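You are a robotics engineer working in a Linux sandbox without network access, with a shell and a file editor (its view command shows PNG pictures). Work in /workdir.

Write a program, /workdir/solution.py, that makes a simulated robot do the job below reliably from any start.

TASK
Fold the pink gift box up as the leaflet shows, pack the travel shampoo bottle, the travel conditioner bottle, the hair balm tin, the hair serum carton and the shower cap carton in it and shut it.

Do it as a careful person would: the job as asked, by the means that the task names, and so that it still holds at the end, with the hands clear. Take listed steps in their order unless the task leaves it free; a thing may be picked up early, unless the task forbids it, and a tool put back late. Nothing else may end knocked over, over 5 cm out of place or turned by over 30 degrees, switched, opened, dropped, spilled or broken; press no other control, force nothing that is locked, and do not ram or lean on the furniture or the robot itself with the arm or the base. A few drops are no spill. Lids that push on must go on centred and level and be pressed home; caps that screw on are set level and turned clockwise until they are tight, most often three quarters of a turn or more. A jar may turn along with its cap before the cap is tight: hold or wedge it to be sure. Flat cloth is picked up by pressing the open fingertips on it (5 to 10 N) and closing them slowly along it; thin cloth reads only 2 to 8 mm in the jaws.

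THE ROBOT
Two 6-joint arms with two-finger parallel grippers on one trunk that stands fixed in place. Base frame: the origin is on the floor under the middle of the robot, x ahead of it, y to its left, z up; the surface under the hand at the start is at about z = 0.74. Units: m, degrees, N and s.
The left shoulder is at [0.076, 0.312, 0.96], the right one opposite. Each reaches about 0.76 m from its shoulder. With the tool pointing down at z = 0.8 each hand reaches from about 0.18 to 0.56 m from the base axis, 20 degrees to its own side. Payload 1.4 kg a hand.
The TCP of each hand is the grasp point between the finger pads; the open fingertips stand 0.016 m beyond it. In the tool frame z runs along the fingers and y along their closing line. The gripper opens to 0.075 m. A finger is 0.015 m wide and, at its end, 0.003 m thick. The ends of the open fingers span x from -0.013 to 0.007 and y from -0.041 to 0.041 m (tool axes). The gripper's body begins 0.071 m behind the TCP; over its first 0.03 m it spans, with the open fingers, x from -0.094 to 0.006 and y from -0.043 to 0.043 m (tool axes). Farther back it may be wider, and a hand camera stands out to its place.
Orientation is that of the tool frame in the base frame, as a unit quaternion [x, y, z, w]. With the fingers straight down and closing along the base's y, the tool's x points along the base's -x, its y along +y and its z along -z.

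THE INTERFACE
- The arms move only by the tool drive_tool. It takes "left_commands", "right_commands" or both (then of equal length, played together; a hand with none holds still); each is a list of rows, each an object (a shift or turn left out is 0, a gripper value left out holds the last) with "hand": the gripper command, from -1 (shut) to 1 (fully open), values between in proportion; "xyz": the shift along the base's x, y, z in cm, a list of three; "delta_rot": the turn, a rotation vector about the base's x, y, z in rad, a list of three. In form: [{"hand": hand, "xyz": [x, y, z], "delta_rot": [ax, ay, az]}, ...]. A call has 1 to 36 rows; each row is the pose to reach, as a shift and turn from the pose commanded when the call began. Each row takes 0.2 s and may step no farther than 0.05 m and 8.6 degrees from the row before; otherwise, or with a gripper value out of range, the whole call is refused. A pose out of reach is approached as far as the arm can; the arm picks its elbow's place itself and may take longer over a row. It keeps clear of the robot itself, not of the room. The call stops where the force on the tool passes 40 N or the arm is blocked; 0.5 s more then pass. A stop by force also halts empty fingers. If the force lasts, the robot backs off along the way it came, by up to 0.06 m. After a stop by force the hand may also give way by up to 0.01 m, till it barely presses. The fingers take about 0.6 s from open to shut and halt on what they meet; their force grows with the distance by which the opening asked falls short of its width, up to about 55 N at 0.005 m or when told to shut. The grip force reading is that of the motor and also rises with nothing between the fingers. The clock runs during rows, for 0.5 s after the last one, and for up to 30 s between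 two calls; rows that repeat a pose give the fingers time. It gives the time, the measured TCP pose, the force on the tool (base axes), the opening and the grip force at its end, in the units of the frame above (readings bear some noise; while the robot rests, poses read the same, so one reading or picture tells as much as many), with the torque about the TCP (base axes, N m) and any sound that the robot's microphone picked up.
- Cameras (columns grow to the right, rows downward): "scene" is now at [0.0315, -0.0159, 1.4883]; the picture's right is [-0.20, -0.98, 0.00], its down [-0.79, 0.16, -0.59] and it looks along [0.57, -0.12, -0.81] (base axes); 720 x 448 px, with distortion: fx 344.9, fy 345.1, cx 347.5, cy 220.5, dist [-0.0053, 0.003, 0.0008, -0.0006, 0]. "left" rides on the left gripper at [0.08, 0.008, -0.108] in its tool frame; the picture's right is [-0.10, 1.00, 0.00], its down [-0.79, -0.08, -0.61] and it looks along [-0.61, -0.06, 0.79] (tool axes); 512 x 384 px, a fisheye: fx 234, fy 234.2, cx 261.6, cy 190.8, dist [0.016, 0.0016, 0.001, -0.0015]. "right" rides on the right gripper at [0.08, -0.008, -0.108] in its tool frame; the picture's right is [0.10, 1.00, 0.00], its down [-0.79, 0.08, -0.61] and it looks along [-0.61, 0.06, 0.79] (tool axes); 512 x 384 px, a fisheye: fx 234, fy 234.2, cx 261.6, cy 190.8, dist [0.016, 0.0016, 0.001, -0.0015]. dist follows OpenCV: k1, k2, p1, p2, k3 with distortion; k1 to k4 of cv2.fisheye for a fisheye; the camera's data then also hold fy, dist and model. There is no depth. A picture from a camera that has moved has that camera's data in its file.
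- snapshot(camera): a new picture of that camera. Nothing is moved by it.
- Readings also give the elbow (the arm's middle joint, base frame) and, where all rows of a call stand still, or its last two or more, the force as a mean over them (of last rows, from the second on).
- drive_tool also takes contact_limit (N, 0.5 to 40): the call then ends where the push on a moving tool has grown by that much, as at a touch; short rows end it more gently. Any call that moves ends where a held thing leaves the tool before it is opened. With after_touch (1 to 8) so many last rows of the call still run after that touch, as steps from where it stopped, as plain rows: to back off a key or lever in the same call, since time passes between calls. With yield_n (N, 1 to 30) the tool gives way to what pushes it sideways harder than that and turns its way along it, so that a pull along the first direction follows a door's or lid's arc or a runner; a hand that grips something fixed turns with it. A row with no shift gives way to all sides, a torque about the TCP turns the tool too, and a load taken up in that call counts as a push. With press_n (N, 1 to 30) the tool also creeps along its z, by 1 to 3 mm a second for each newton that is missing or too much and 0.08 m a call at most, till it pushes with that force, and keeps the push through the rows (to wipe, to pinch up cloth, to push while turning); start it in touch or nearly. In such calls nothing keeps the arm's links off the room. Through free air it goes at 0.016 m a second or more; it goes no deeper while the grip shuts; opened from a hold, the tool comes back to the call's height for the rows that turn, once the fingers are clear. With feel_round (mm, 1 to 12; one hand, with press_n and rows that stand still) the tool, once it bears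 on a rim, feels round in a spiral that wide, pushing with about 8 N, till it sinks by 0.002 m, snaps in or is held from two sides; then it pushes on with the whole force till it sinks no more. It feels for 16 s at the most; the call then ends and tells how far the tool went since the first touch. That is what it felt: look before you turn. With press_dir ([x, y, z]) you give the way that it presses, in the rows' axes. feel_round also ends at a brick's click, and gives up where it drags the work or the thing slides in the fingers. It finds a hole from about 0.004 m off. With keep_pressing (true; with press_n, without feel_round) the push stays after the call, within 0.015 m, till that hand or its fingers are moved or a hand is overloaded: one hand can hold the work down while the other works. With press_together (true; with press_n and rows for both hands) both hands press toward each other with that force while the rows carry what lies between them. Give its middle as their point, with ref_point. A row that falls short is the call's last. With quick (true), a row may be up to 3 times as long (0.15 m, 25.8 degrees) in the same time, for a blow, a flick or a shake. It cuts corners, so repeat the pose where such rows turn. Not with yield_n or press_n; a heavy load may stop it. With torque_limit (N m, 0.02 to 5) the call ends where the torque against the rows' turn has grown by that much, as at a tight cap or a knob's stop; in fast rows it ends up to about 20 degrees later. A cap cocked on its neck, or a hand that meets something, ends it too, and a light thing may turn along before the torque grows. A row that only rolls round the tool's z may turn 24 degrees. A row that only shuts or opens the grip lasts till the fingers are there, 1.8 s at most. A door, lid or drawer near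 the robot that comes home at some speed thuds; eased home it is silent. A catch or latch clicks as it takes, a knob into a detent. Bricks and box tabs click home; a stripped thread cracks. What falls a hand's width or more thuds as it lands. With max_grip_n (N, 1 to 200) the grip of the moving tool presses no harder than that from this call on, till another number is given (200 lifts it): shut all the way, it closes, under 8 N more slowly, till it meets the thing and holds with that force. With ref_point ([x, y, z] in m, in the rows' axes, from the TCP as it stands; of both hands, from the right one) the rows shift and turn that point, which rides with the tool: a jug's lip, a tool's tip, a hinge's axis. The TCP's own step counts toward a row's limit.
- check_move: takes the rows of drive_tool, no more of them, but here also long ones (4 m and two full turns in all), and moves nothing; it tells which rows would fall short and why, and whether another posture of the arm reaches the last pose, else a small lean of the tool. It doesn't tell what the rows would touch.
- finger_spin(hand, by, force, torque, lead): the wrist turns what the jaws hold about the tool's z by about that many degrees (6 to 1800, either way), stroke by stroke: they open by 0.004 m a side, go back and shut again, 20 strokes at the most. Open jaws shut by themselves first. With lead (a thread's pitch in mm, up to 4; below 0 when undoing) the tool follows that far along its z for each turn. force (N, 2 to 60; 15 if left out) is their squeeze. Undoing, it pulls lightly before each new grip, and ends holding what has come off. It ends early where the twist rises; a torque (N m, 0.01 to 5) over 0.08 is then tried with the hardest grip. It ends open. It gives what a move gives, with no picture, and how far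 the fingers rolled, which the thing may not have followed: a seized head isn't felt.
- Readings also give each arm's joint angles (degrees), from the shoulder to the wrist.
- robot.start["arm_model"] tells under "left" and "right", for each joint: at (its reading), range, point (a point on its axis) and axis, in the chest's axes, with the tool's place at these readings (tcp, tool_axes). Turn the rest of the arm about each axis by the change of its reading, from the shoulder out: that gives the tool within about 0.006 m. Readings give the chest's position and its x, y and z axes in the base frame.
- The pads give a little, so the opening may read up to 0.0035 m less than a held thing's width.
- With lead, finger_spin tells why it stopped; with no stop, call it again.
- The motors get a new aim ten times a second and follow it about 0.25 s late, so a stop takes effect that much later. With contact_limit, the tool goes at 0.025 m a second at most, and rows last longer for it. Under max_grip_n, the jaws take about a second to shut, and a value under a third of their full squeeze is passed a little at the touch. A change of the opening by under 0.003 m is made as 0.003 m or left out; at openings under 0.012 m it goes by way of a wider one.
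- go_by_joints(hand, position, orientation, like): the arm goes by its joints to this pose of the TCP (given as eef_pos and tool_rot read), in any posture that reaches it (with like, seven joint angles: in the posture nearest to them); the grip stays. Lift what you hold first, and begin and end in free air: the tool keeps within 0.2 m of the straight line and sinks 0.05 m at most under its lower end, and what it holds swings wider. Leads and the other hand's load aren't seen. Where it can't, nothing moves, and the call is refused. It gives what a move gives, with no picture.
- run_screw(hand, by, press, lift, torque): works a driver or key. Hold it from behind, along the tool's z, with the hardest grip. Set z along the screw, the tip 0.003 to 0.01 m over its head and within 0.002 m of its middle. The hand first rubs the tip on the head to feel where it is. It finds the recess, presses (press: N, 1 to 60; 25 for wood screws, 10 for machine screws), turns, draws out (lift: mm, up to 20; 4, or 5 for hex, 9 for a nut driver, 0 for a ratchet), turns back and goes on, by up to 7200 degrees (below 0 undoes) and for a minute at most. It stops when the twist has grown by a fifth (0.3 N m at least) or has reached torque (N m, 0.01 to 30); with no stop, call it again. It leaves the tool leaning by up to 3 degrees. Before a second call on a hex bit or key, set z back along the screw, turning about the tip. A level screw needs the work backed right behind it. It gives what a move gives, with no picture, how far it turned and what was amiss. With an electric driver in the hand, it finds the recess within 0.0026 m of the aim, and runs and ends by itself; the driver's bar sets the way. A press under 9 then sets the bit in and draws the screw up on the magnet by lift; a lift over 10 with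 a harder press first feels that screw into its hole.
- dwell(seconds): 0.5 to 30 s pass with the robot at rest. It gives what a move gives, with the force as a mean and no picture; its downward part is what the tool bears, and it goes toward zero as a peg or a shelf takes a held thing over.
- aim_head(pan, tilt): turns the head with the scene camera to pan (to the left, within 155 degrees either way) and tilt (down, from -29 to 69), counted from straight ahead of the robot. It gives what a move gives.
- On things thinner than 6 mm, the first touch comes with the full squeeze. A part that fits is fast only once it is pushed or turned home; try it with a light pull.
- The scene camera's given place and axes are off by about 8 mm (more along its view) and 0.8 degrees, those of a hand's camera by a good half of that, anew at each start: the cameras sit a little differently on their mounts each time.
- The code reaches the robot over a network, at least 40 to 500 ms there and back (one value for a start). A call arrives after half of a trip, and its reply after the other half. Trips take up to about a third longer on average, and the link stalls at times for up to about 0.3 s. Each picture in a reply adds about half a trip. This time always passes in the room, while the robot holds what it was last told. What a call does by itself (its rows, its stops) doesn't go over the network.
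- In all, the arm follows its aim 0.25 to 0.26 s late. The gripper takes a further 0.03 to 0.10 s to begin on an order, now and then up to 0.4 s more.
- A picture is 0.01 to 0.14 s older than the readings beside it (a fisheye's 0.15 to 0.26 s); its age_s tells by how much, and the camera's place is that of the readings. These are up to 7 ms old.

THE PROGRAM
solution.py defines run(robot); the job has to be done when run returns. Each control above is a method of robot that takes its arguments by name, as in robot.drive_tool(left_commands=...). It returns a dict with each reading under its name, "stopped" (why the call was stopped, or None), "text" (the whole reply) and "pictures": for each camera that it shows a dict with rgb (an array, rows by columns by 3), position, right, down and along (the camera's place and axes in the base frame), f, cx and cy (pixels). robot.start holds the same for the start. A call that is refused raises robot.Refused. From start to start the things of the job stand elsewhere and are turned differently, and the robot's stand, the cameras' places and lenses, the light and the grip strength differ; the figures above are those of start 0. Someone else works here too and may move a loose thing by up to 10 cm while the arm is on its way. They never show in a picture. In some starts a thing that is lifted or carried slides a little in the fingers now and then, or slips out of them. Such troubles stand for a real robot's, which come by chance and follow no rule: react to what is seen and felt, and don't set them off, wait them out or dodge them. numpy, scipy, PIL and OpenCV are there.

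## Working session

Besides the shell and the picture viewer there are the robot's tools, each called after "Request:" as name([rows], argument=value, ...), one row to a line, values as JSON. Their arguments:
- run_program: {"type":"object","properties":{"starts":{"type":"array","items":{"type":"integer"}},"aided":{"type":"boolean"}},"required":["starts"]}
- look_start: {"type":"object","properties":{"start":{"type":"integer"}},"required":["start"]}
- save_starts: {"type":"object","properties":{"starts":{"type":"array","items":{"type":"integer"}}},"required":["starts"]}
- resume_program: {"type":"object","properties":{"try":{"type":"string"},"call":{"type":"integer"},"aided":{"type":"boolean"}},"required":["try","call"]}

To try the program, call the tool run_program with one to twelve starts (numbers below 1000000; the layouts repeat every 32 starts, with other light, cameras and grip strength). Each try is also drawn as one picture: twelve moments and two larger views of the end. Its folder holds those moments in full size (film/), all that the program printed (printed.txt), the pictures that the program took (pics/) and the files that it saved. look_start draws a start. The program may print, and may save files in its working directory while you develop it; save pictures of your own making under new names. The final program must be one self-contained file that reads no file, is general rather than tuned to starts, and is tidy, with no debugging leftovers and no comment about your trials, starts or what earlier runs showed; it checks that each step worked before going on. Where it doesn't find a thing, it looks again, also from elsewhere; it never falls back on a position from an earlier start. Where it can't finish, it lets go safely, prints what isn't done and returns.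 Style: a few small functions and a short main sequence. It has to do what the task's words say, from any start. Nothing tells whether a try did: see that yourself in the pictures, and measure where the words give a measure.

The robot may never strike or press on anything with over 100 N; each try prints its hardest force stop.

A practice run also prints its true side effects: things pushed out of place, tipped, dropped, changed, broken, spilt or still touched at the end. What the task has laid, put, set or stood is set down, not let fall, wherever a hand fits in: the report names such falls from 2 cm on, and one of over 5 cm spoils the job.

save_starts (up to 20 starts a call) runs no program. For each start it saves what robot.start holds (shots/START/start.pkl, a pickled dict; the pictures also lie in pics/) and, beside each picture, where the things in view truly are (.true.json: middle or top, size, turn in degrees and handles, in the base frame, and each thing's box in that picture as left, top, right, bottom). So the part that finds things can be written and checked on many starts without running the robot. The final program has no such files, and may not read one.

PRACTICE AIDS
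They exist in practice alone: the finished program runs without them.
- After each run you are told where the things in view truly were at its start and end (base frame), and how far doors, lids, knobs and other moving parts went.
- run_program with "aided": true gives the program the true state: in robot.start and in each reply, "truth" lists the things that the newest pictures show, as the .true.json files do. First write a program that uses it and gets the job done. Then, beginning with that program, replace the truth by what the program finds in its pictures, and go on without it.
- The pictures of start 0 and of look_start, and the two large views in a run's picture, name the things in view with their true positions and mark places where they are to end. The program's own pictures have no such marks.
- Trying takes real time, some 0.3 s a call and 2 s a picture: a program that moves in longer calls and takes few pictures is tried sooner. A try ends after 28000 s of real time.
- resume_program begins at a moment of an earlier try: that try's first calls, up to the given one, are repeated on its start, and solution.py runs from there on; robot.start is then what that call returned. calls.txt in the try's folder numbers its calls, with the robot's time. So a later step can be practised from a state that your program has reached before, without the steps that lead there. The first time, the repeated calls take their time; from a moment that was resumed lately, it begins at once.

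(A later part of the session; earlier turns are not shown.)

```bash
cd /workdir && cat src/a_model.py src/c_rig.py
```

```text
"""Fold the pink gift box, pack the five toiletries in it and shut it.

Lengths are in m, angles in degrees, forces in N. The box's frame has its origin on the table under the
middle of the box's floor, +y toward the front wall and +x toward the side that is far from the robot.
"""
import itertools
import re
from collections import namedtuple
from functools import partial

import cv2
import numpy as np
from scipy.ndimage import gaussian_filter1d, map_coordinates
from scipy.optimize import least_squares
from scipy.spatial.transform import Rotation

TABLE = .74


class Stuck(Exception):
    """A step could not be done."""


# ---------------------------------------------------------------- geometry

def V(*values):
    return np.array(values, float)


X, Y, Z = np.eye(3)
NONE = np.zeros(3)
norm = np.linalg.norm


def sin(a):
    return np.sin(np.radians(a))


def cos(a):
    return np.cos(np.radians(a))


def heading(d):
    return np.degrees(np.arctan2(d[1], d[0]))


def wrap(a, period=360):
    return (a + period / 2) % period - period / 2


def turn(rotvec):
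    return cv2.Rodrigues(np.radians(rotvec))[0]


def Rx(a):
    return turn(X * a)


def Ry(a):
    return turn(Y * a)


def Rz(a):
    return turn(Z * a)


def rotvec(R):
    return Rotation.from_matrix(R).as_rotvec(degrees=True)


def down(azimuth, lean_x=0, lean_y=0):
    """Tool axes: fingers down, the camera's side toward the azimuth, the top leaning toward +x and +y."""
    return Rx(-lean_y) @ Ry(lean_x) @ Rz(azimuth) @ Rx(180)


# ---------------------------------------------------------------- the arms

SIDE = {'left': 1, 'right': -1}
OTHER = {'left': 'right', 'right': 'left'}
LIMITS = V((-148, 173), (-88, 118), (14, 175), (-88, 88), (2, 178), (-118, 118))
STIFFNESS = V(80, 80, 80, 10, 10, 10)           # of the joints, N m / rad
TIP = V(0, 0, .016)                             # the fingertips' middle, from the TCP
REACH = V(.044, 0, .1822)                       # the same point, from the last joint
OPEN = .075


def foot(side):
    return V(.06, .3 * side, .96)


def forward(side, q):
    """Fingertip, tool axes, and a point and the axis of each joint of an ideal arm."""
    H = Rz(-side * q[0])
    shoulder = foot(side) + .02 * H[:, 0]
    elbow = shoulder + .264 * H @ Ry(q[1])[:, 2]
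    wrist = elbow + .2523 * H @ Ry(q[1] + q[2] - 13.76)[:, 2]
    C = H @ Ry(q[1] + q[2] + q[3])
    hand = wrist + .074 * C[:, 2]
    R = C @ Rx(-side * (q[4] - 90)) @ Rz(-side * q[5])
    axes = V(-side * Z, H[:, 1], H[:, 1], H[:, 1], -side * C[:, 0], -side * R[:, 2])
    return hand + R @ REACH, R, V(foot(side), shoulder, elbow, wrist, hand, hand), axes


def inverse(side, tip, R):
    """Joint angles of an ideal arm; out of reach, the elbow is straight."""
    d = tip - R @ REACH - foot(side)
    M = Rz(-heading(d)) @ R
    pitch = heading((M[2, 2], M[0, 2])) % 360
    out, up = norm(d[:2]) - .02 - .074 * sin(pitch), d[2] - .074 * cos(pitch)
    bend = np.degrees(np.arccos(np.clip((out ** 2 + up ** 2 - .13335) / .13321, -1, 1)))
    lift = heading((up, out)) - heading((.264 + .2523 * cos(bend), .2523 * sin(bend)))
    return V(-side * heading(d), lift, bend + 13.76, pitch - lift - bend - 13.76,
             90 + side * np.degrees(np.arcsin(np.clip(M[1, 2], -1, 1))), -side * heading((M[1, 1], M[1, 0])))


def slack(side, q, errors):
    """How far the joints stand from their readings: fixed offsets, and sag under the arm's weight."""
    _, R, points, axes = forward(side, q)
    masses = V(points[2], points[3], points[4] + .08 * R[:, 2])
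    weights = V((17, 21, 10), (0, 21, 10), (0, 0, 10), (0, 0, 7))
    load = [np.cross(w @ (masses - p), -Z) @ a for w, p, a in zip(weights, points[1:5], axes[1:5])]
    return errors[:6] + np.r_[0, errors[12:16] * (load - V(9, 4.7, 0, 0)), 0]


def true_pose(side, q, errors):
    """Fingertip and tool axes at these readings, given the joints' slack and the arm's skewed mounting."""
    tip, R = forward(side, q + slack(side, q, errors))[:2]
    Q = turn(errors[6:9])
    return foot(side) + Q @ (tip - foot(side)) + errors[9:12] / 1000, Q @ R


def joints_for(side, tip, R, errors, wrench=np.zeros(6)):
    """The joint angles to ask for so that the soft arm rests at this pose while it exerts the wrench."""
    Q = turn(errors[6:9]).T
    q = inverse(side, foot(side) + Q @ (tip - foot(side) - errors[9:12] / 1000), Q @ R)
    points, axes = forward(side, q)[2:]
    torque = ((np.cross(tip - points, wrench[:3]) + wrench[3:]) * axes).sum(1)
    return q - slack(side, q - errors[:6], errors) + np.degrees(torque / STIFFNESS)


# ---------------------------------------------------------------- the things

HALF = .0014                                    # half the card's thickness
SIDE_X, SIDE_HIGH, EAR_Y = .0915, .0495, .0833  # creases of the blank
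FRONT_Y, BACK_Y, WING_X = .0867, -.0866, .0873
WALL, LID, FLAP = .049, .1629, .0395            # lengths of panels
NAME = {-1: 'near', 1: 'far'}


def rectangle(x0, x1, y0, y1):
    return [(x0, y0), (x1, y0), (x1, y1), (x0, y1)]


def rim(corners, step=.006):
    """Points round a polygon."""
    corners = V(*corners)
    return np.concatenate([np.linspace(a, b, int(norm(b - a) / step) + 1, endpoint=False)
                           for a, b in zip(corners, np.roll(corners, -1, 0))])


def blank():
    """Each panel of the flat blank: its parent, a point of its crease, the way it extends, and its rim."""
    panels = {
        'floor': (None, NONE, Y, rectangle(-SIDE_X, SIDE_X, BACK_Y, FRONT_Y)),
        'front': ('floor', FRONT_Y * Y, Y, rectangle(-SIDE_X, SIDE_X, FRONT_Y, .1357)),
        'top': ('front', .1357 * Y, Y, rectangle(-.088, .088, .1357, .1425)),
        'inner': ('top', .1425 * Y, Y, [(-.087, .1425), (.087, .1425), (.087, .189), (.07, .191), (.035, .191),
                                        (.03, .189), (-.03, .189), (-.035, .191), (-.07, .191), (-.087, .189)]),
        'back': ('floor', BACK_Y * Y, -Y, rectangle(-SIDE_X, SIDE_X, -.1356, BACK_Y)),
        'lid': ('back', -.1356 * Y, -Y, rectangle(-WING_X, WING_X, -.2985, -.1356)),
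        'flap': ('lid', -.2985 * Y, -Y, [(.081, -.2985), (.07, -.338), (-.07, -.338), (-.081, -.2985)])}
    for s, n in NAME.items():
        for name, parent, at, way, corners in (
                ('side', 'floor', s * SIDE_X * X, s * X, rectangle(SIDE_X, .141, -EAR_Y, EAR_Y)),
                ('front ear', n + ' side', EAR_Y * Y, Y,
                 [(.0945, EAR_Y), (.139, EAR_Y), (.139, .125), (.13, .142), (.0945, .142)]),
                ('back ear', n + ' side', -EAR_Y * Y, -Y,
                 [(.0945, -EAR_Y), (.139, -EAR_Y), (.139, -.121), (.128, -.138), (.0945, -.138)]),
                ('wing', 'lid', s * WING_X * X, s * X,
                 [(WING_X, -.141), (.105, -.15), (.119, -.166), (.128, -.186), (.128, -.274), (WING_X, -.287)])):
            panels[f'{n} {name}'] = parent, at, way, [(s * x, y) for x, y in corners]
    return {name: (*p[:3], rim([(x, y, 0) for x, y in p[3]])) for name, p in panels.items()}


PANELS = blank()


def box_shape(pose, folds):
    """The box as slabs, each a rim and half its thickness; pose is x, y and yaw on the table."""
    frames = {None: (Rz(pose[2]), V(*pose[:2], TABLE + HALF))}
    for name, (parent, at, way, _) in PANELS.items():
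        R, p = frames[parent]
        Q = turn(V(way[1], -way[0], 0) * folds.get(name, 0))
        frames[name] = R @ Q, p + R @ (at - Q @ at)
    return [(PANELS[n][3] @ frames[n][0].T + frames[n][1], HALF * frames[n][0][:, 2]) for n in PANELS]


def centred(length, width):
    return rectangle(-length / 2, length / 2, -width / 2, width / 2)


Item = namedtuple('Item', 'colour paint length width body labels place')
BOTTLE = (.09, .036, rectangle(-.045, .028, -.018, .018),
          [rectangle(-.036, .02, -.012, .012), rectangle(.03, .045, -.012, .012)])
TOP = TABLE + .02                               # of the items
ITEMS = {   # paint: colour in percent of the table's; place: where it goes in the box, lying along x
    'travel shampoo bottle': Item('purple', (70, 55, 105), *BOTTLE, (.031, -.051)),
    'travel conditioner bottle': Item('orange', (115, 88, 58), *BOTTLE, (.031, -.004)),
    'hair serum carton': Item('green', (45, 70, 55), .078, .026, centred(.078, .026), [centred(.068, .019)],
                              (.035, .044)),
    'shower cap carton': Item('blue', (60, 80, 115), .06, .042, centred(.06, .042), [centred(.05, .036)],
                              (-.046, .042)),
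    'hair balm tin': Item('white', (98, 104, 116), .051, .051,
                          [(.0255 * cos(a), .0255 * sin(a)) for a in range(0, 360, 10)], [centred(.038, .032)],
                          (-.05, -.03))}


def finger_shape():
    """The open fingers as their camera sees them, in tool axes from the fingertips."""
    high = np.arange(0, .041, .002)
    thick = np.interp(high, (0, .01, .02, .03, .04), (.0031, .005, .0066, .0091, .0137))
    outer = np.c_[.006 + 0 * high, OPEN / 2 + thick, -high]
    inner = np.c_[-.0063 - .867 * high, OPEN / 2 + .0377 * high, -high]
    return [(np.r_[outer[::-1], [(.006, OPEN / 2 + .001, .0003)], inner] * (1, s, 1), NONE) for s in (1, -1)]


# ---------------------------------------------------------------- moving

Waypoint = namedtuple('Waypoint', 'tip axes grip force torque')
WORLD = V(0, 0, 0)                              # a frame on the table, like the box's: x, y and yaw
PLATFORM = V(.19, 0, .89)                       # the upper front edge of what the arms stand on
PARK = {hand: V(.26, .5 * side, .21) for hand, side in SIDE.items()}


def at(tip=None, axes=None, grip=None, force=NONE, torque=NONE):
    """A waypoint: fingertip, tool axes, opening, and what the hand exerts there. None keeps the last."""
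    return Waypoint(tip, axes, grip, V(*force), V(*torque))


def shifted(waypoint, by, **changes):
    return waypoint._replace(tip=waypoint.tip + by, **changes)


def placed(frame):
    return V(*frame[:2], TABLE), Rz(frame[2])


class Arm:
    """One arm: its calibration, the pose that it aims at, and the pose that it was told for that."""

    def __init__(self, hand):
        self.side, self.errors, self.sightings = SIDE[hand], np.zeros(22), []
        self.aim, self.told, self.upset = None, None, True

    def command(self, tip, R, wrench):
        q = joints_for(self.side, tip, R, self.errors, wrench)
        return forward(self.side, np.clip(q, LIMITS[:, 0] + (1, 1, 6, 1, 1, 1), LIMITS[:, 1] - 1))[:2]

    def reaches(self, tip, R):
        """Whether the joints have some room at this pose, and the camera is clear of the robot's platform."""
        q = joints_for(self.side, tip, R, self.errors)
        clear = norm(np.maximum(tip + R @ (.09, 0, -.135) - PLATFORM, 0)[::2]) > .045
        return clear and np.all((q > LIMITS[:, 0] + (8, 8, 24, 6, 8, 8)) & (q < LIMITS[:, 1] - 6))

    def between(self, a, b, t):
        """The aim at the share t of the way from a to b; wide turns go the way the joints do."""
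        swing = rotvec(b[1] @ a[1].T)
        qa, qb = [joints_for(self.side, *end[:2], self.errors) for end in (a, b)]
        R = turn(t * swing) @ a[1] if abs(qb - qa).max() < 70 else true_pose(
            self.side, qa + t * (qb - qa), self.errors)[1]
        return a[0] + t * (b[0] - a[0]), R, a[2] + t * (b[2] - a[2])

    def camera(self, q, errors=None):
        """The hand camera's place and axes at these joint readings; without any, on the tool."""
        errors = self.errors if errors is None else errors
        tip, R = (NONE, np.eye(3)) if q is None else true_pose(self.side, q, errors)
        axes = Rz(self.side * 5.6) @ Ry(-37.7) @ Rz(90)
        return tip + R @ (V(.0798, .0079 * self.side, -.1238) + errors[16:19] / 1000), R @ turn(errors[19:]) @ axes


class Rig:
    """The robot, with what is known of its arms, its scene camera and the box."""

    def __init__(self, robot):
        self.robot, self.reply, self.clicks = robot, dict(robot.start), 0
        self.arms = {hand: Arm(hand) for hand in SIDE}
        self.box, self.folds, self.scene, self.held, self.packed = WORLD, {}, None, None, set()
        self.stopped = False
        self.stay()

    def call(self, control, **arguments):
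        reply = getattr(self.robot, control)(**arguments)
        self.reply.update(reply)
        self.clicks += sum(line.count('click') for line in reply['text'].split('\n') if 'heard' in line)
        return reply

    def reading(self, hand):
        R = Rotation.from_quat(self.reply[hand + '_tool_rot']).as_matrix()
        return self.reply[hand + '_eef_pos'] + R @ TIP, R

    def stay(self):
        """Take the poses at which the hands stand for their aims."""
        for hand, arm in self.arms.items():
            arm.told, arm.upset = self.reading(hand), True
            arm.aim = (*true_pose(arm.side, inverse(arm.side, *arm.told), arm.errors), np.zeros(6))

    def pose(self, hand, frame=None):
        """Where the fingertips are, and the tool's axes, in a frame (the box's if none is given)."""
        origin, Q = placed(self.box if frame is None else frame)
        tip, R = true_pose(SIDE[hand], inverse(SIDE[hand], *self.reading(hand)), self.arms[hand].errors)
        return Q.T @ (tip - origin), Q.T @ R

    def lag(self, hand):
        """How far the fingertips are from their aim, in the box's axes."""
        origin, Q = placed(self.box)
        return self.pose(hand)[0] - Q.T @ (self.arms[hand].aim[0] - origin)

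    def opening(self, hand):
        return self.reply[hand + '_opening']

    def move(self, frame=None, step=.04, swing=8, hold=0, max_grip_n=None, **paths):
        """Take one or both hands through their waypoints. False if they were stopped on the way."""
        origin, Q = placed(self.box if frame is None else frame)
        for hand in paths:
            if self.arms[hand].upset:
                self.settle(hand)
        legs, aims = [], {hand: self.arms[hand].aim for hand in paths}
        for i in range(max(map(len, paths.values()))):
            points = {hand: path[min(i, len(path) - 1)] for hand, path in paths.items()}
            aims = {hand: (aims[hand][0] if w.tip is None else origin + Q @ w.tip,
                           aims[hand][1] if w.axes is None else Q @ w.axes,
                           np.r_[Q @ w.force, Q @ w.torque]) for hand, w in points.items()}
            legs.append((aims, {hand: w.grip for hand, w in points.items()}))
        for _ in range(4):
            rows = [(i, row, grips) for i, (aims, grips) in enumerate(legs) for row in self.rows(aims, step, swing)]
            stopped = self.play(rows + rows[-1:] * hold, {'max_grip_n': max_grip_n} if max_grip_n else {})
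            self.stopped = stopped is not None
            if not self.stopped:
                return True
            held = {hand: self.arms[hand].aim for hand in SIDE if self.arms[hand].aim[2].any()}
            self.stay()
            if max_grip_n or 'left the tool' not in (self.reply['stopped'] or ''):
                break
            legs = [({**held, **aims}, grips) for aims, grips in legs[stopped:]]
        return False

    def rows(self, aims, step, swing):
        """The poses to tell the arms on the way to new aims, in steps that they accept."""
        arms = {hand: self.arms[hand] for hand in aims}
        count = max(max(norm(aims[h][0] - arm.aim[0]) / step, norm(rotvec(aims[h][1] @ arm.aim[1].T)) / swing,
                        norm(arm.command(*aims[h])[0] - arm.command(*arm.aim)[0]) / step / 2)
                    for h, arm in arms.items())
        count = max(1, int(np.ceil(count - 1e-6)))
        way = {h: [arm.command(*arm.between(arm.aim, aims[h], t)) for t in np.linspace(0, 1, count + 1)[1:]]
               for h, arm in arms.items()}
        for hand, arm in arms.items():
            arm.aim = aims[hand]
        return [dict(zip(way, poses)) for poses in zip(*way.values())]

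    def play(self, rows, options):
        """Send the rows. Gives the number of the leg in which a call was stopped, else None."""
        sent = [(0, {hand: self.arms[hand].told for hand in rows[0][1]}, {})]
        for leg, poses, grips in rows:
            last = sent[-1][1]
            turns = {h: rotvec(R @ last[h][1].T) for h, (_, R) in poses.items()}
            parts = 1 + int(max(max(norm(poses[h][0] - last[h][0]) / .046, norm(turns[h]) / 8.4) for h in poses))
            sent += [(leg, {h: (last[h][0] + t * (poses[h][0] - last[h][0]), turn(t * turns[h]) @ last[h][1])
                            for h in poses}, grips) for t in np.linspace(0, 1, parts + 1)[1:]]
        for batch in (sent[i:i + 36] for i in range(1, len(sent), 36)):
            commands = {hand + '_commands': [self.row(hand, *poses[hand], grips.get(hand)) for _, poses, grips in batch]
                        for hand in batch[0][1]}
            reply = self.call('drive_tool', **commands, **options)
            if reply['stopped'] or 'short' in reply['text']:
                row = re.search(r'row (\d+)', reply['stopped'] or '')
                return batch[min(int(row[1]), len(batch)) - 1 if row else -1][0]
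            for hand, pose in batch[-1][1].items():
                self.arms[hand].told = pose
        return None

    def row(self, hand, tip, R, grip):
        tip0, R0 = self.arms[hand].told
        row = {'xyz': list(100 * (tip - tip0 - (R - R0) @ TIP)), 'delta_rot': list(np.radians(rotvec(R @ R0.T)))}
        return row if grip is None else {**row, 'hand': float(np.clip(2 * grip / OPEN - 1, -1, 1))}

    def set_grip(self, hand, opening, force=None):
        """Open or shut a hand in place."""
        wrench = placed(self.box)[1].T @ self.arms[hand].aim[2].reshape(2, 3).T
        self.move(**{hand: [at(None, None, opening, *wrench.T)]}, hold=1, max_grip_n=force)

    def settle(self, hand):
        """Tell a hand its pose outright, which clears any offset that a stop has left."""
        arm = self.arms[hand]
        tip, R = arm.command(*arm.aim)
        try:
            self.call('go_by_joints', hand=hand, position=list(tip - R @ TIP),
                      orientation=list(Rotation.from_matrix(R).as_quat()))
            arm.told, arm.upset = (tip, R), False
        except self.robot.Refused:
            pass

    def leaning(self, hand, tip, axes):
        """These tool axes, leant toward the arm's foot as little as lets it reach the tip (table frame)."""
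        inward = foot(SIDE[hand]) - tip
        leans = sorted(range(-20, 61, 4), key=abs)
        tilts = [turn(np.cross(Z, inward) / norm(inward[:2]) * lean) @ axes for lean in leans]
        return next((R for R in tilts if self.arms[hand].reaches(tip + TABLE * Z, R)), axes)

    def travel(self, hand, to, frame=None, clear=.1, hold=0):
        """Go to a waypoint, at least this high on the way."""
        origin, Q = placed(self.box if frame is None else frame)
        here, R = self.pose(hand, WORLD)
        tip, axes = origin - TABLE * Z + Q @ to.tip, Q @ to.axes
        way = [at(V(*p[:2], clear), self.leaning(hand, V(*p[:2], clear), M), grip)
               for p, M, grip in ((here, R, None), (tip, axes, to.grip)) if p[2] < clear - .02]
        return self.move(WORLD, hold=hold, **{hand: way + [at(tip, axes, to.grip)]})

    def withdraw(self, hand, by=.06 * Z, grip=None):
        """Stop pushing and move off from wherever the fingertips have got to."""
        here, R = self.pose(hand)
        self.move(step=.02, **{hand: [at(here, R, grip), at(here + by / 5), at(here + by)]})

    def park(self, hand, clear=.1):
        """Take a hand out of the way and out of the scene camera's view of the table."""
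        if norm(self.pose(hand, WORLD)[0] - PARK[hand]) > .04:
            axes = self.leaning(hand, PARK[hand], down(180 + 30 * SIDE[hand]))
            self.travel(hand, at(PARK[hand], axes, OPEN), WORLD, clear)

    def readings_of(self, hand, picture):
        """The joint readings at which a hand's picture was taken."""
        (place, axes), (offset, mount) = camera_pose(picture), self.arms[hand].camera(None, np.zeros(22))
        R = Rotation.from_matrix(axes @ mount.T).as_matrix()
        return inverse(SIDE[hand], place - R @ offset, R)

    def view(self, camera='scene'):
        picture = self.call('snapshot', camera=camera)['pictures'][camera]
        if camera == 'scene':
            return View(picture, self.scene)
        return View(picture, self.arms[camera].camera(self.readings_of(camera, picture)))


# ---------------------------------------------------------------- calibrating the arms on the flat blank

LIKELY = np.r_[np.zeros(14), .8, 1, np.zeros(6)]
DOUBT = np.r_[[2.2] * 6, 1, 1, .1, [10] * 3, .2, .3, .5, 1, [4] * 3, [.5] * 3]


def weight(fit, lever, play):
    """Whitening for a camera pose: the fit's own doubt, plus play (m, degrees) at a lever's end."""
    G = np.block([[np.eye(3), np.cross(np.eye(3), lever).T * np.radians(1)], [np.zeros((3, 3)), np.eye(3)]])
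    doubt = 4 * np.linalg.inv(fit.information + np.diag(np.repeat((100, .01), 3)))
    return np.linalg.inv(np.linalg.cholesky(doubt + G @ np.diag(np.repeat(play, 3) ** 2) @ G.T))


def solve_errors(arm):
    """The arm's errors that agree best with all that its camera has seen."""
    def misfit(x):
        parts = [x]
        for q, place, axes, W in arm.sightings:
            p, R = arm.camera(q, LIKELY + x * DOUBT)
            r = W @ np.r_[p - place, rotvec(R @ axes.T)]
            parts.append(r / (1 + r @ r / 30) ** .4)
        return np.concatenate(parts)

    arm.errors = LIKELY + DOUBT * least_squares(misfit, (arm.errors - LIKELY) / DOUBT, max_nfev=8).x


def sight(rig, hand, play):
    """Learn from one picture of the blank, and at first of the fingers too. True if the blank was made out."""
    arm, view = rig.arms[hand], rig.view(hand)
    q = rig.readings_of(hand, view.lens)
    fit = refit_camera(view, box_cues(view), box_shape(rig.box, {}), (.02, 3), (40, 25, 12, 6, 3, 3))
    if fit.count > 60:
        arm.sightings.append((q, view.place, view.axes, weight(fit, view.place - rig.arms[hand].aim[0], play)))
    if len(arm.sightings) < 7:
        view.place, view.axes = arm.camera(None)
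        cues = -view.light, view.kind['dark'], view.kind['bright']
        fingers = refit_camera(view, cues, finger_shape(), (.008, .25), (20, 12, 6, 3, 3))
        if fingers.count > 50:
            arm.sightings.append((None, view.place, view.axes, weight(fingers, view.place, (.0005, 1))))
    solve_errors(arm)
    arm.aim = (*true_pose(arm.side, inverse(arm.side, *arm.told), arm.errors), np.zeros(6))
    return fit.count > 60


def survey(rig):
    """Find the flat blank with both hands out of the way, and correct the scene camera's pose by it."""
    for _ in range(3):
        for hand in SIDE:
            rig.park(hand)
        view = rig.view()
        pose = find_blank(view)
        if pose is not None:
            refit_camera(view, box_cues(view), box_shape(pose, {}), (.008, .8), (4, 3, 2))
            rig.box, rig.scene = pose, (view.place, view.axes)
            return view
    raise Stuck('the flat box is not in view')


def calibrate(rig, hand, poses, play):
    """Look at the blank from several poses; again if it was moved meanwhile or seldom made out."""
    arm = rig.arms[hand]
    for _ in range(3):
        before, box, seen = list(arm.sightings), rig.box, 0
        for tip, axes in poses(rig, hand):
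            rig.travel(hand, at(tip, rig.leaning(hand, tip, axes), OPEN), WORLD, clear=.05, hold=1)
            seen += sight(rig, hand, play)
        survey(rig)
        if seen >= 3 and norm((rig.box - box) * (1, 1, .004)) < .005:
            return
        arm.sightings = before
    raise Stuck(f'the {hand} arm could not be calibrated')


def recentre(rig):
    """A shift that both arms share is mostly the scene camera's own: take it out of everything."""
    shift = .6 * np.mean([arm.errors[9:12] for arm in rig.arms.values()], 0) * (1, 1, 0) / 1000
    rig.box, rig.scene = rig.box - shift, (rig.scene[0] - shift, rig.scene[1])
    for arm in rig.arms.values():
        arm.errors[9:12] -= 1000 * shift
        arm.aim = (arm.aim[0] - shift, *arm.aim[1:])
        arm.sightings = [(q, place - shift * (q is not None), *rest) for q, place, *rest in arm.sightings]


def round_about(rig, hand):
    """High poses that look at the blank wherever it lies."""
    middle = rig.box[:2] + Rz(rig.box[2])[:2, :2] @ (0, -.07)
    if hand == 'left':
        spots = [(.3, .02, .16, 20), (.42, -.02, .12, -20), (.52, .04, .14, 0), (.48, .2, .16, 15), (.3, .22, .17, -10)]
    else:
        spots = [(*(np.minimum(middle, (.48, 1)) + d[:2]), *d[2:]) for d in (
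            (-.12, -.03, .16, 0), (-.06, .12, .12, 10), (.02, .05, .14, 40), (-.04, -.12, .12, -10))]
    for x, y, z, aside in spots:
        home = heading(foot(SIDE[hand])[:2] - (x, y))
        away = (x, y) - middle
        azimuth = home + np.clip(wrap(heading(away) + aside - home), -85, 85)
        yield V(max(x, .3), y, z), down(azimuth, *(away * 35))


def as_at_work(rig, hand):
    """Poses over the blank like those in which a hand will work on it."""
    origin, Q = placed(rig.box)
    for x, y, z, *posture in {
        'left': [(-.03, .06, .09, 180, -12, 0), (-.09, .07, .08, 235, 8, 18), (.05, .08, .1, 225, -27, 22),
                 (0, .16, .07, 180, 0, 22), (0, .08, .13, 140, -15, 10), (-.02, .17, .09, 100, 0, 15),
                 (-.11, .06, .07, 90, 0, 5)],
        'right': [(0, -.2, .08, 180, 0, 35), (-.02, -.3, .07, 180, 0, -35), (-.09, -.08, .08, 270, 0, -20),
                  (.08, -.12, .08, 270, 0, 0), (.08, -.02, .15, 290, -10, -25), (.03, -.08, .17, 180, -15, -35),
                  (-.08, -.11, .07, 125, 5, 0), (.06, -.05, .1, 90, 0, -20), (.1, -.05, .07, 90, 5, 0)]}[hand]:
        yield origin - TABLE * Z + Q @ (x, y, z), Q @ down(*posture)
```

```bash
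cd /workdir && cat src/e_hold.py src/g_shut.py src/h_main.py; cat mk
```

```text
# ---------------------------------------------------------------- finding, holding and moving the box

FLAT_PLACE = V(.393, -.115, -4)                 # where both hands reach all round the blank
LID_PLACE = V(.475, -.01, -28)                  # where the right hand can roll both wings
PACKING_PLACE = V(.395, -.015, -6)              # where the left hand reaches all of the box's floor

Grip = namedtuple('Grip', 'hand tip axes thickness press')
GRIPS = {'far side': Grip('right', V(SIDE_X, -.055, .004), down(90, 0, -15), .003, 18),
         'near side': Grip('right', V(-SIDE_X, -.06, .004), down(270, 0, -20), .003, 18),
         'front': Grip('left', V(-.035, EAR_Y, .026), down(180, -12), .009, 12)}


def near(pose, other, within=.012):
    return norm(pose[:2] - other[:2]) < within and abs(pose[2] - other[2]) < 300 * within


def locate(rig, *names):
    """Measure where the box stands and how far the named panels are folded. True if it had not moved much."""
    before = rig.box
    rig.box, angles = measure_box(rig.view(), rig.box, rig.folds, names)
    rig.folds.update(angles)
    return near(rig.box, before, .02)


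def recognise(rig, *states):
    """Take the one of these sets of folds that suits the picture best, and give its number."""
    view, states = rig.view(), [{**rig.folds, **state} for state in states]
    poses = [measure_box(view, rig.box, state, ())[0] for state in states]
    best = np.argmax([view.match(box_shape(*guess)) for guess in zip(poses, states)])
    rig.box, rig.folds = poses[best], states[best]
    return best


def slide_blank(rig):
    """Slide the flat blank under the fingertips toward where it is folded."""
    spots = {'left': V(-.02, .13, 2 * HALF), 'right': V(0, -.2, 2 * HALF)}
    start, goal = rig.box, FLAT_PLACE
    origin, Q = placed(start)
    if distance(origin + Q @ spots['left']) > .6:
        nearest = min(points[:, 0].min() for points, _ in box_shape(start, {}))
        spots, goal = {'right': V(-.03, -.05, 2 * HALF)}, V(max(goal[0], start[0] + .23 - nearest), goal[1], start[2])
    frames = [placed(start + t * (goal - start)) for t in np.linspace(0, 1.15, 5)]
    paths = {}
    for hand, spot in spots.items():
        tips = [origin + Q @ spot - TABLE * Z for origin, Q in frames]
        pull = 4.4 * (tips[-1] - tips[0]) / (norm(tips[-1] - tips[0]) + .002) - 8 * Z
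        axes = [rig.leaning(hand, tip + .04 * Z, down(180 - 70 * SIDE[hand], 0, 12 * SIDE[hand])) for tip in tips]
        paths[hand] = [at(tip, R, 0, pull) for tip, R in zip(tips, axes)]
        rig.travel(hand, shifted(paths[hand][0], .03 * Z, force=NONE), WORLD, clear=.06)
    if locate(rig):
        rig.move(WORLD, step=.01, **{hand: [shifted(way[0], .006 * Z, force=NONE), way[0]._replace(force=-8 * Z), *way]
                                     for hand, way in paths.items()})
        rig.move(WORLD, step=.005, **{hand: [shifted(way[-1], (way[-1].tip - rig.pose(hand, WORLD)[0]) * (1, 1, 0))]
                                      for hand, way in paths.items()})
        ends = {hand: rig.pose(hand, WORLD)[0] for hand in paths}
        rig.move(WORLD, step=.015, **{hand: [at(end, force=-4 * Z), at(end + .03 * Z)] for hand, end in ends.items()})
        rig.box = goal
        locate(rig)


def lay_out(rig, within=.012):
    for tries in range(6):
        if near(rig.box, FLAT_PLACE, within + .001 * tries):
            return True
        slide_blank(rig)
    return False


def holding(rig, force=NONE, pitch=0, up=0):
    """The waypoint of the hand that holds the box, with the box pitched about the crease that it rests on."""
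    origin, Q = placed(rig.box)
    _, tip, axes = rig.held
    pivot = Y * (BACK_Y if pitch > 0 else FRONT_Y + HALF)
    return at(pivot + Rx(pitch) @ (Q.T @ (tip - origin) + up * Z - pivot), Rx(pitch) @ Q.T @ axes, None, force)


def release(rig):
    """Let go of the box, if it is held."""
    if rig.held:
        hand, loose = GRIPS[rig.held[0]].hand, holding(rig)
        rig.move(**{hand: [loose]})
        rig.set_grip(hand, .035)
        rig.move(**{hand: [shifted(loose, .075 * Z)]})
        rig.held = None


def pinches(rig, wall):
    return abs(rig.opening(GRIPS[wall].hand) - GRIPS[wall].thickness) < .6 * GRIPS[wall].thickness + .0005


def take(rig, wall, place):
    """Hold the box down by a wall, at this place."""
    hand, tip, axes, _, press = GRIPS[wall]
    for _ in range(5):
        if rig.held and rig.held[0] == wall and pinches(rig, wall):
            if near(rig.box, place):
                return
            carry(rig, place)
            continue
        release(rig)
        rig.travel(hand, at(tip + .07 * Z, axes, .038), clear=.08)
        if locate(rig):
            rig.move(step=.03, **{hand: [at(tip + up * Z, axes) for up in (.07, .008, .002)] + [at(tip, force=-3 * Z)]})
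            rig.set_grip(hand, 0)
            rig.move(**{hand: [at(force=-press * Z)]})
            rig.held = (wall, *rig.arms[hand].aim[:2])
            locate(rig)
    raise Stuck(f'the box could not be taken by its {wall}')


def carry(rig, place):
    wall, lifted, level = rig.held[0], holding(rig, up=.004), holding(rig)
    hand = GRIPS[wall].hand
    rig.move(**{hand: [level, lifted]})
    rig.box = place
    rig.move(step=.025, swing=5, **{hand: [lifted, level, level._replace(force=-GRIPS[wall].press * Z)]})
    rig.held = (wall, *rig.arms[hand].aim[:2])
    locate(rig)


def jaw(axes, way):
    """The line along which the fingers close, pointing this way."""
    return axes[:, 1] * np.sign(axes[:, 1] @ way)


def touching(point, lever, axes, grip, force):
    """The waypoint at which a spot of a finger, this far from the fingertips' middle, pushes at a point."""
    return at(point - lever, axes, grip, force, np.cross(lever, force))


def strayed(rig, hand, limit=.025):
    """Whether a pushing hand was stopped or has run away from its aim, as it does when it slips off."""
    return rig.stopped or norm(rig.lag(hand)) > limit


def stand_back(rig):
    """Let go of the box, and take the hands up and apart."""
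    release(rig)
    low = {hand: rig.pose(hand, WORLD) for hand in SIDE if rig.pose(hand, WORLD)[0][2] < .15}
    for up, apart in ((0, 0), (.05, 0), (.05, .06)) if low else ():
        rig.move(WORLD, step=.02, **{hand: [at(tip + (0, apart * SIDE[hand], up), R)] for hand, (tip, R) in low.items()})
    for hand in SIDE:
        rig.park(hand)


# ---------------------------------------------------------------- shutting

def straddle(back, lid, lean, grip, force=(0, 0), down_by=.022):
    """The right hand's rear finger behind the lid's end and its front finger over the flap."""
    corner, _, ahead = on_lid(back, lid, LID + HALF)
    axes = down(180, -110 * max(corner[2] - .03, 0) - 8 * (back + lid > 100), lean)
    tip = corner + down_by * (-ahead if back + lid > 90 + lean else axes[:, 2])
    return touching(tip + .06 * X, -jaw(axes, Y) * grip / 2, axes, grip, V(0, *force))


def vee(lid, flap, push=0, press=0, up=0, radius=.026, wider=0):
    """The left hand's upper fingertip on the lid and its lower one on the flap."""
    corner, inward, ahead = on_lid(90, lid, LID)
    angle = 90 + lid + flap
    into = V(0, sin(angle), cos(angle))
    upper, lower = corner - .05 * ahead, corner + HALF * (inward - into) + radius * V(0, -cos(angle), sin(angle))
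    across = (lower - upper) * (1 + wider / norm(lower - upper))
    axes = down(180, 0, heading((across[1], -across[2]))) @ Ry(-20)
    return at(upper + across / 2 + (-.05, 0, up), axes, norm(across), push * into - press * Z,
              np.cross(across / 2, push * into + press * Z))


def backstop(push=0, gap=0, up=0):
    """The right hand's shut fingers behind the back wall."""
    return at(V(-.05, BACK_Y - .005 - gap, .036 + up), down(180, 0, -22), 0, push * Y)


def lift_lid(rig):
    """Tip the box to get a finger under the lid that lies flat, and raise it."""
    first = straddle(8, 4, -42, OPEN)
    rig.travel('right', shifted(first, V(0, -.045, .08)))
    rig.move(left=[holding(rig), holding(rig, pitch=-8, up=.002)],
             right=[shifted(first, V(0, -.045, 0)), shifted(first, V(0, -.02, -.005))])
    rig.move(step=.012, right=[straddle(8, 4, -42, OPEN, (1, 0))])
    rig.move(left=[holding(rig), holding(rig, (0, -1, -12))], right=[straddle(8, 4, -42, OPEN, (1.5, .5))])
    rig.move(step=.025, right=[straddle(30, 10, -42, OPEN, (1.5, .5)), straddle(55, 16, -45, OPEN, (1.2, .3))])


def swing_lid_over(rig):
    """Bring the lid over till the flap hangs just over the front wall. False if it is held up on the way."""
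    take(rig, 'front', PACKING_PLACE)
    if rig.folds['back'] < 20:
        lift_lid(rig)
    else:
        locate(rig, 'back', 'lid')
        behind = straddle(rig.folds['back'] - 5, rig.folds['lid'], -45, OPEN)
        rig.travel('right', shifted(behind, -.05 * behind.axes[:, 2]), clear=.2)
        rig.move(step=.02, right=[behind])
    rig.move(step=.025, right=[straddle(72, 20, -52, OPEN, (1, 0)), straddle(84, 20, -55, OPEN, (1.2, 0))])
    rig.move(step=.015, right=[straddle(84, 20, -55, grip, (1.2, 0)) for grip in (.065, .055, .045, .036)]
             + [straddle(87, 21, -30, .036, (1, -3.5))])
    release(rig)
    rig.move(left=[at(V(-.04, .19, .13), down(180, -15, 20), OPEN)])
    for stage in ((32, -24, .036, (.7, -2.5)), (45, -22, .04, (.5, -2)), (58, -25, .04, (0, -2)),
                  (68, -52, .03, (0, -1.5), .03)):
        rig.move(step=.012, right=[straddle(90, *stage)])
        if strayed(rig, 'right', .03):
            rig.move(step=.015, right=[straddle(88, 24, -30, .04, (.5, -2)), straddle(80, 20, -52, OPEN),
                                       straddle(48, 16, -45, OPEN), straddle(48, 16, -45, OPEN, down_by=-.03)])
            return False
    rig.folds.update(back=90, lid=68)
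    locate(rig)
    return True


def tuck_flap(rig):
    """Hold the flap in while the lid goes down, and press the lid home."""
    def on_top(lid, press):
        axes = down(180, -13, -10)
        return touching(on_lid(90, lid, LID - .05)[0] - .05 * X, -.03 * jaw(axes, Y), axes, .06, -press * Z)

    rig.move(step=.02, left=[vee(68, 65, up=.04), vee(68, 65, up=.008), vee(70, 66, 1, 1)])
    rig.move(step=.03, right=[at(rig.pose('right')[0] + (0, -.02, .025)), backstop(0, .03, .07), backstop(0, .015),
                              backstop(1)])
    more = 0
    for lid, flap, push in ((71, 80, 2), (72, 95, 3.3), (73, 106, 4.2), (74, 106, 4.2), (77, 106, 4.2), (80, 104, 4)):
        waypoint = vee(lid, flap, push + more, 2 * (flap > 90))
        rig.move(step=.008, left=[waypoint], right=[backstop(-waypoint.force[1])])
        more = np.clip(more - 120 * (rig.lag('right')[1] - rig.lag('left')[1] - .006), -2, 2.5)
    rig.move(step=.008, left=[vee(80, 98, 2, 3), vee(80, 94, 0, 3, radius=.02, wider=.008)],
             right=[backstop(2), backstop(1)])
    rig.move(step=.008, left=[on_top(81, 4), on_top(85, 6), on_top(90, 8)])
    rig.move(hold=5, left=[on_top(90, 11)], right=[backstop(3)])
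    rig.move(step=.008, left=[on_top(90, 0), on_top(80, 0), on_top(68, 0)], right=[backstop(), backstop(0, .02)])


def shut(rig):
    if swing_lid_over(rig):
        tuck_flap(rig)
    stand_back(rig)
    return recognise(rig, dict(back=90, lid=90, flap=90), dict(back=58, lid=19, flap=65), dict(back=4, lid=4, flap=65)) == 0


# ---------------------------------------------------------------- the job

def get_ready(rig):
    rig.call('aim_head', pan=0, tilt=58)
    survey(rig)
    for hand in SIDE:
        calibrate(rig, hand, round_about, (.002, .4))
    recentre(rig)
    return True


def fine_tune(rig):
    survey(rig)
    for hand in SIDE:
        calibrate(rig, hand, as_at_work, (.0008, .25))
    return True


def set_down(rig):
    rig.move(right=[at(V(0, -.25, .12), down(220, 0, -20))])
    take(rig, 'front', PACKING_PLACE)
    release(rig)
    rig.park('right')
    return True


STEPS = [('find the box', get_ready), ('make room', make_room), ('lay the box out', lay_out),
         ('calibrate the arms', fine_tune),
         ('fold the far side', fold_far_side), ('fold the near side', fold_near_side),
         ('fold the far front ear', fold_far_front_ear), ('fold the near front ear', fold_near_front_ear),
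         ('fold the front wall', fold_front_wall),
         ('fold the near back ear', partial(fold_back_ear, s=-1)), ('fold the far back ear', partial(fold_back_ear, s=1)),
         ('raise the back wall', raise_back_wall),
         ('fold the far wing', partial(roll_wing, s=1)), ('fold the near wing', partial(roll_wing, s=-1)),
         ('fold the flap', fold_flap),
         ('crease the far wing', partial(crease_wing, s=1)), ('crease the near wing', partial(crease_wing, s=-1)),
         ('set the box down', set_down), ('pack the items', pack), ('shut the lid', shut)]


def attempt(rig, name, step):
    for _ in range(4):
        if step(rig):
            return
        stand_back(rig)
        locate(rig)
    raise Stuck(f'four tries to {name} failed')


def run(robot):
    rig = Rig(robot)
    for i, (name, step) in enumerate(STEPS):
        try:
            attempt(rig, name, step)
        except (Stuck, robot.Refused) as trouble:
            print(f'Stopped: {trouble}. Not done:', ', '.join(name for name, _ in STEPS[i:]))
            stand_back(rig)
            break
#!/usr/bin/env python3
"""./mk [-f] [-r 'RUN:START:STEP[.TRY][:LAST] ...'] [-l LAST]: build solution.py from src/ (-f: final, without logging); with -r it begins at that step"""
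import argparse,glob,pickle,py_compile,base64
p=argparse.ArgumentParser(); p.add_argument('-f',action='store_true'); p.add_argument('-r'); p.add_argument('-l',type=int); p.add_argument('-x'); a=p.parse_args()
src=''.join(open(f).read() for f in sorted(glob.glob('src/[a-z]_*.py'))); st={}
for spec in (a.r or '').split():
    r,s,step,*last=spec.split(':'); run=glob.glob(f'runs/{r}*_start{s}')[0]; step,_,k=step.partition('.'); found=[]
    with open(run+'/data.pkl','rb') as f:
        try:
            while 1:
                x=pickle.load(f)
                if x[0]=='state' and x[1]==int(step): found.append(x)
        except EOFError: pass
    x=found[int(k or 0)]; t=[l for l in open(run+'/log.txt') if l.startswith(f'== {step} ') and f'call {x[2]} ' in l][0].split('robot ')[1].split('s')[0]
    st[float(t)]=(base64.b64encode(x[3]),int(step),int(last[0]) if last else a.l); print(run,'call',x[2],'time',t)
if a.x: src+=open(a.x).read()
if not a.f: src+=f'STATES={st!r}; LAST={a.l}\n'+open('dev.py').read()
open('solution.py','w').write(src); py_compile.compile('solution.py',doraise=True)
```

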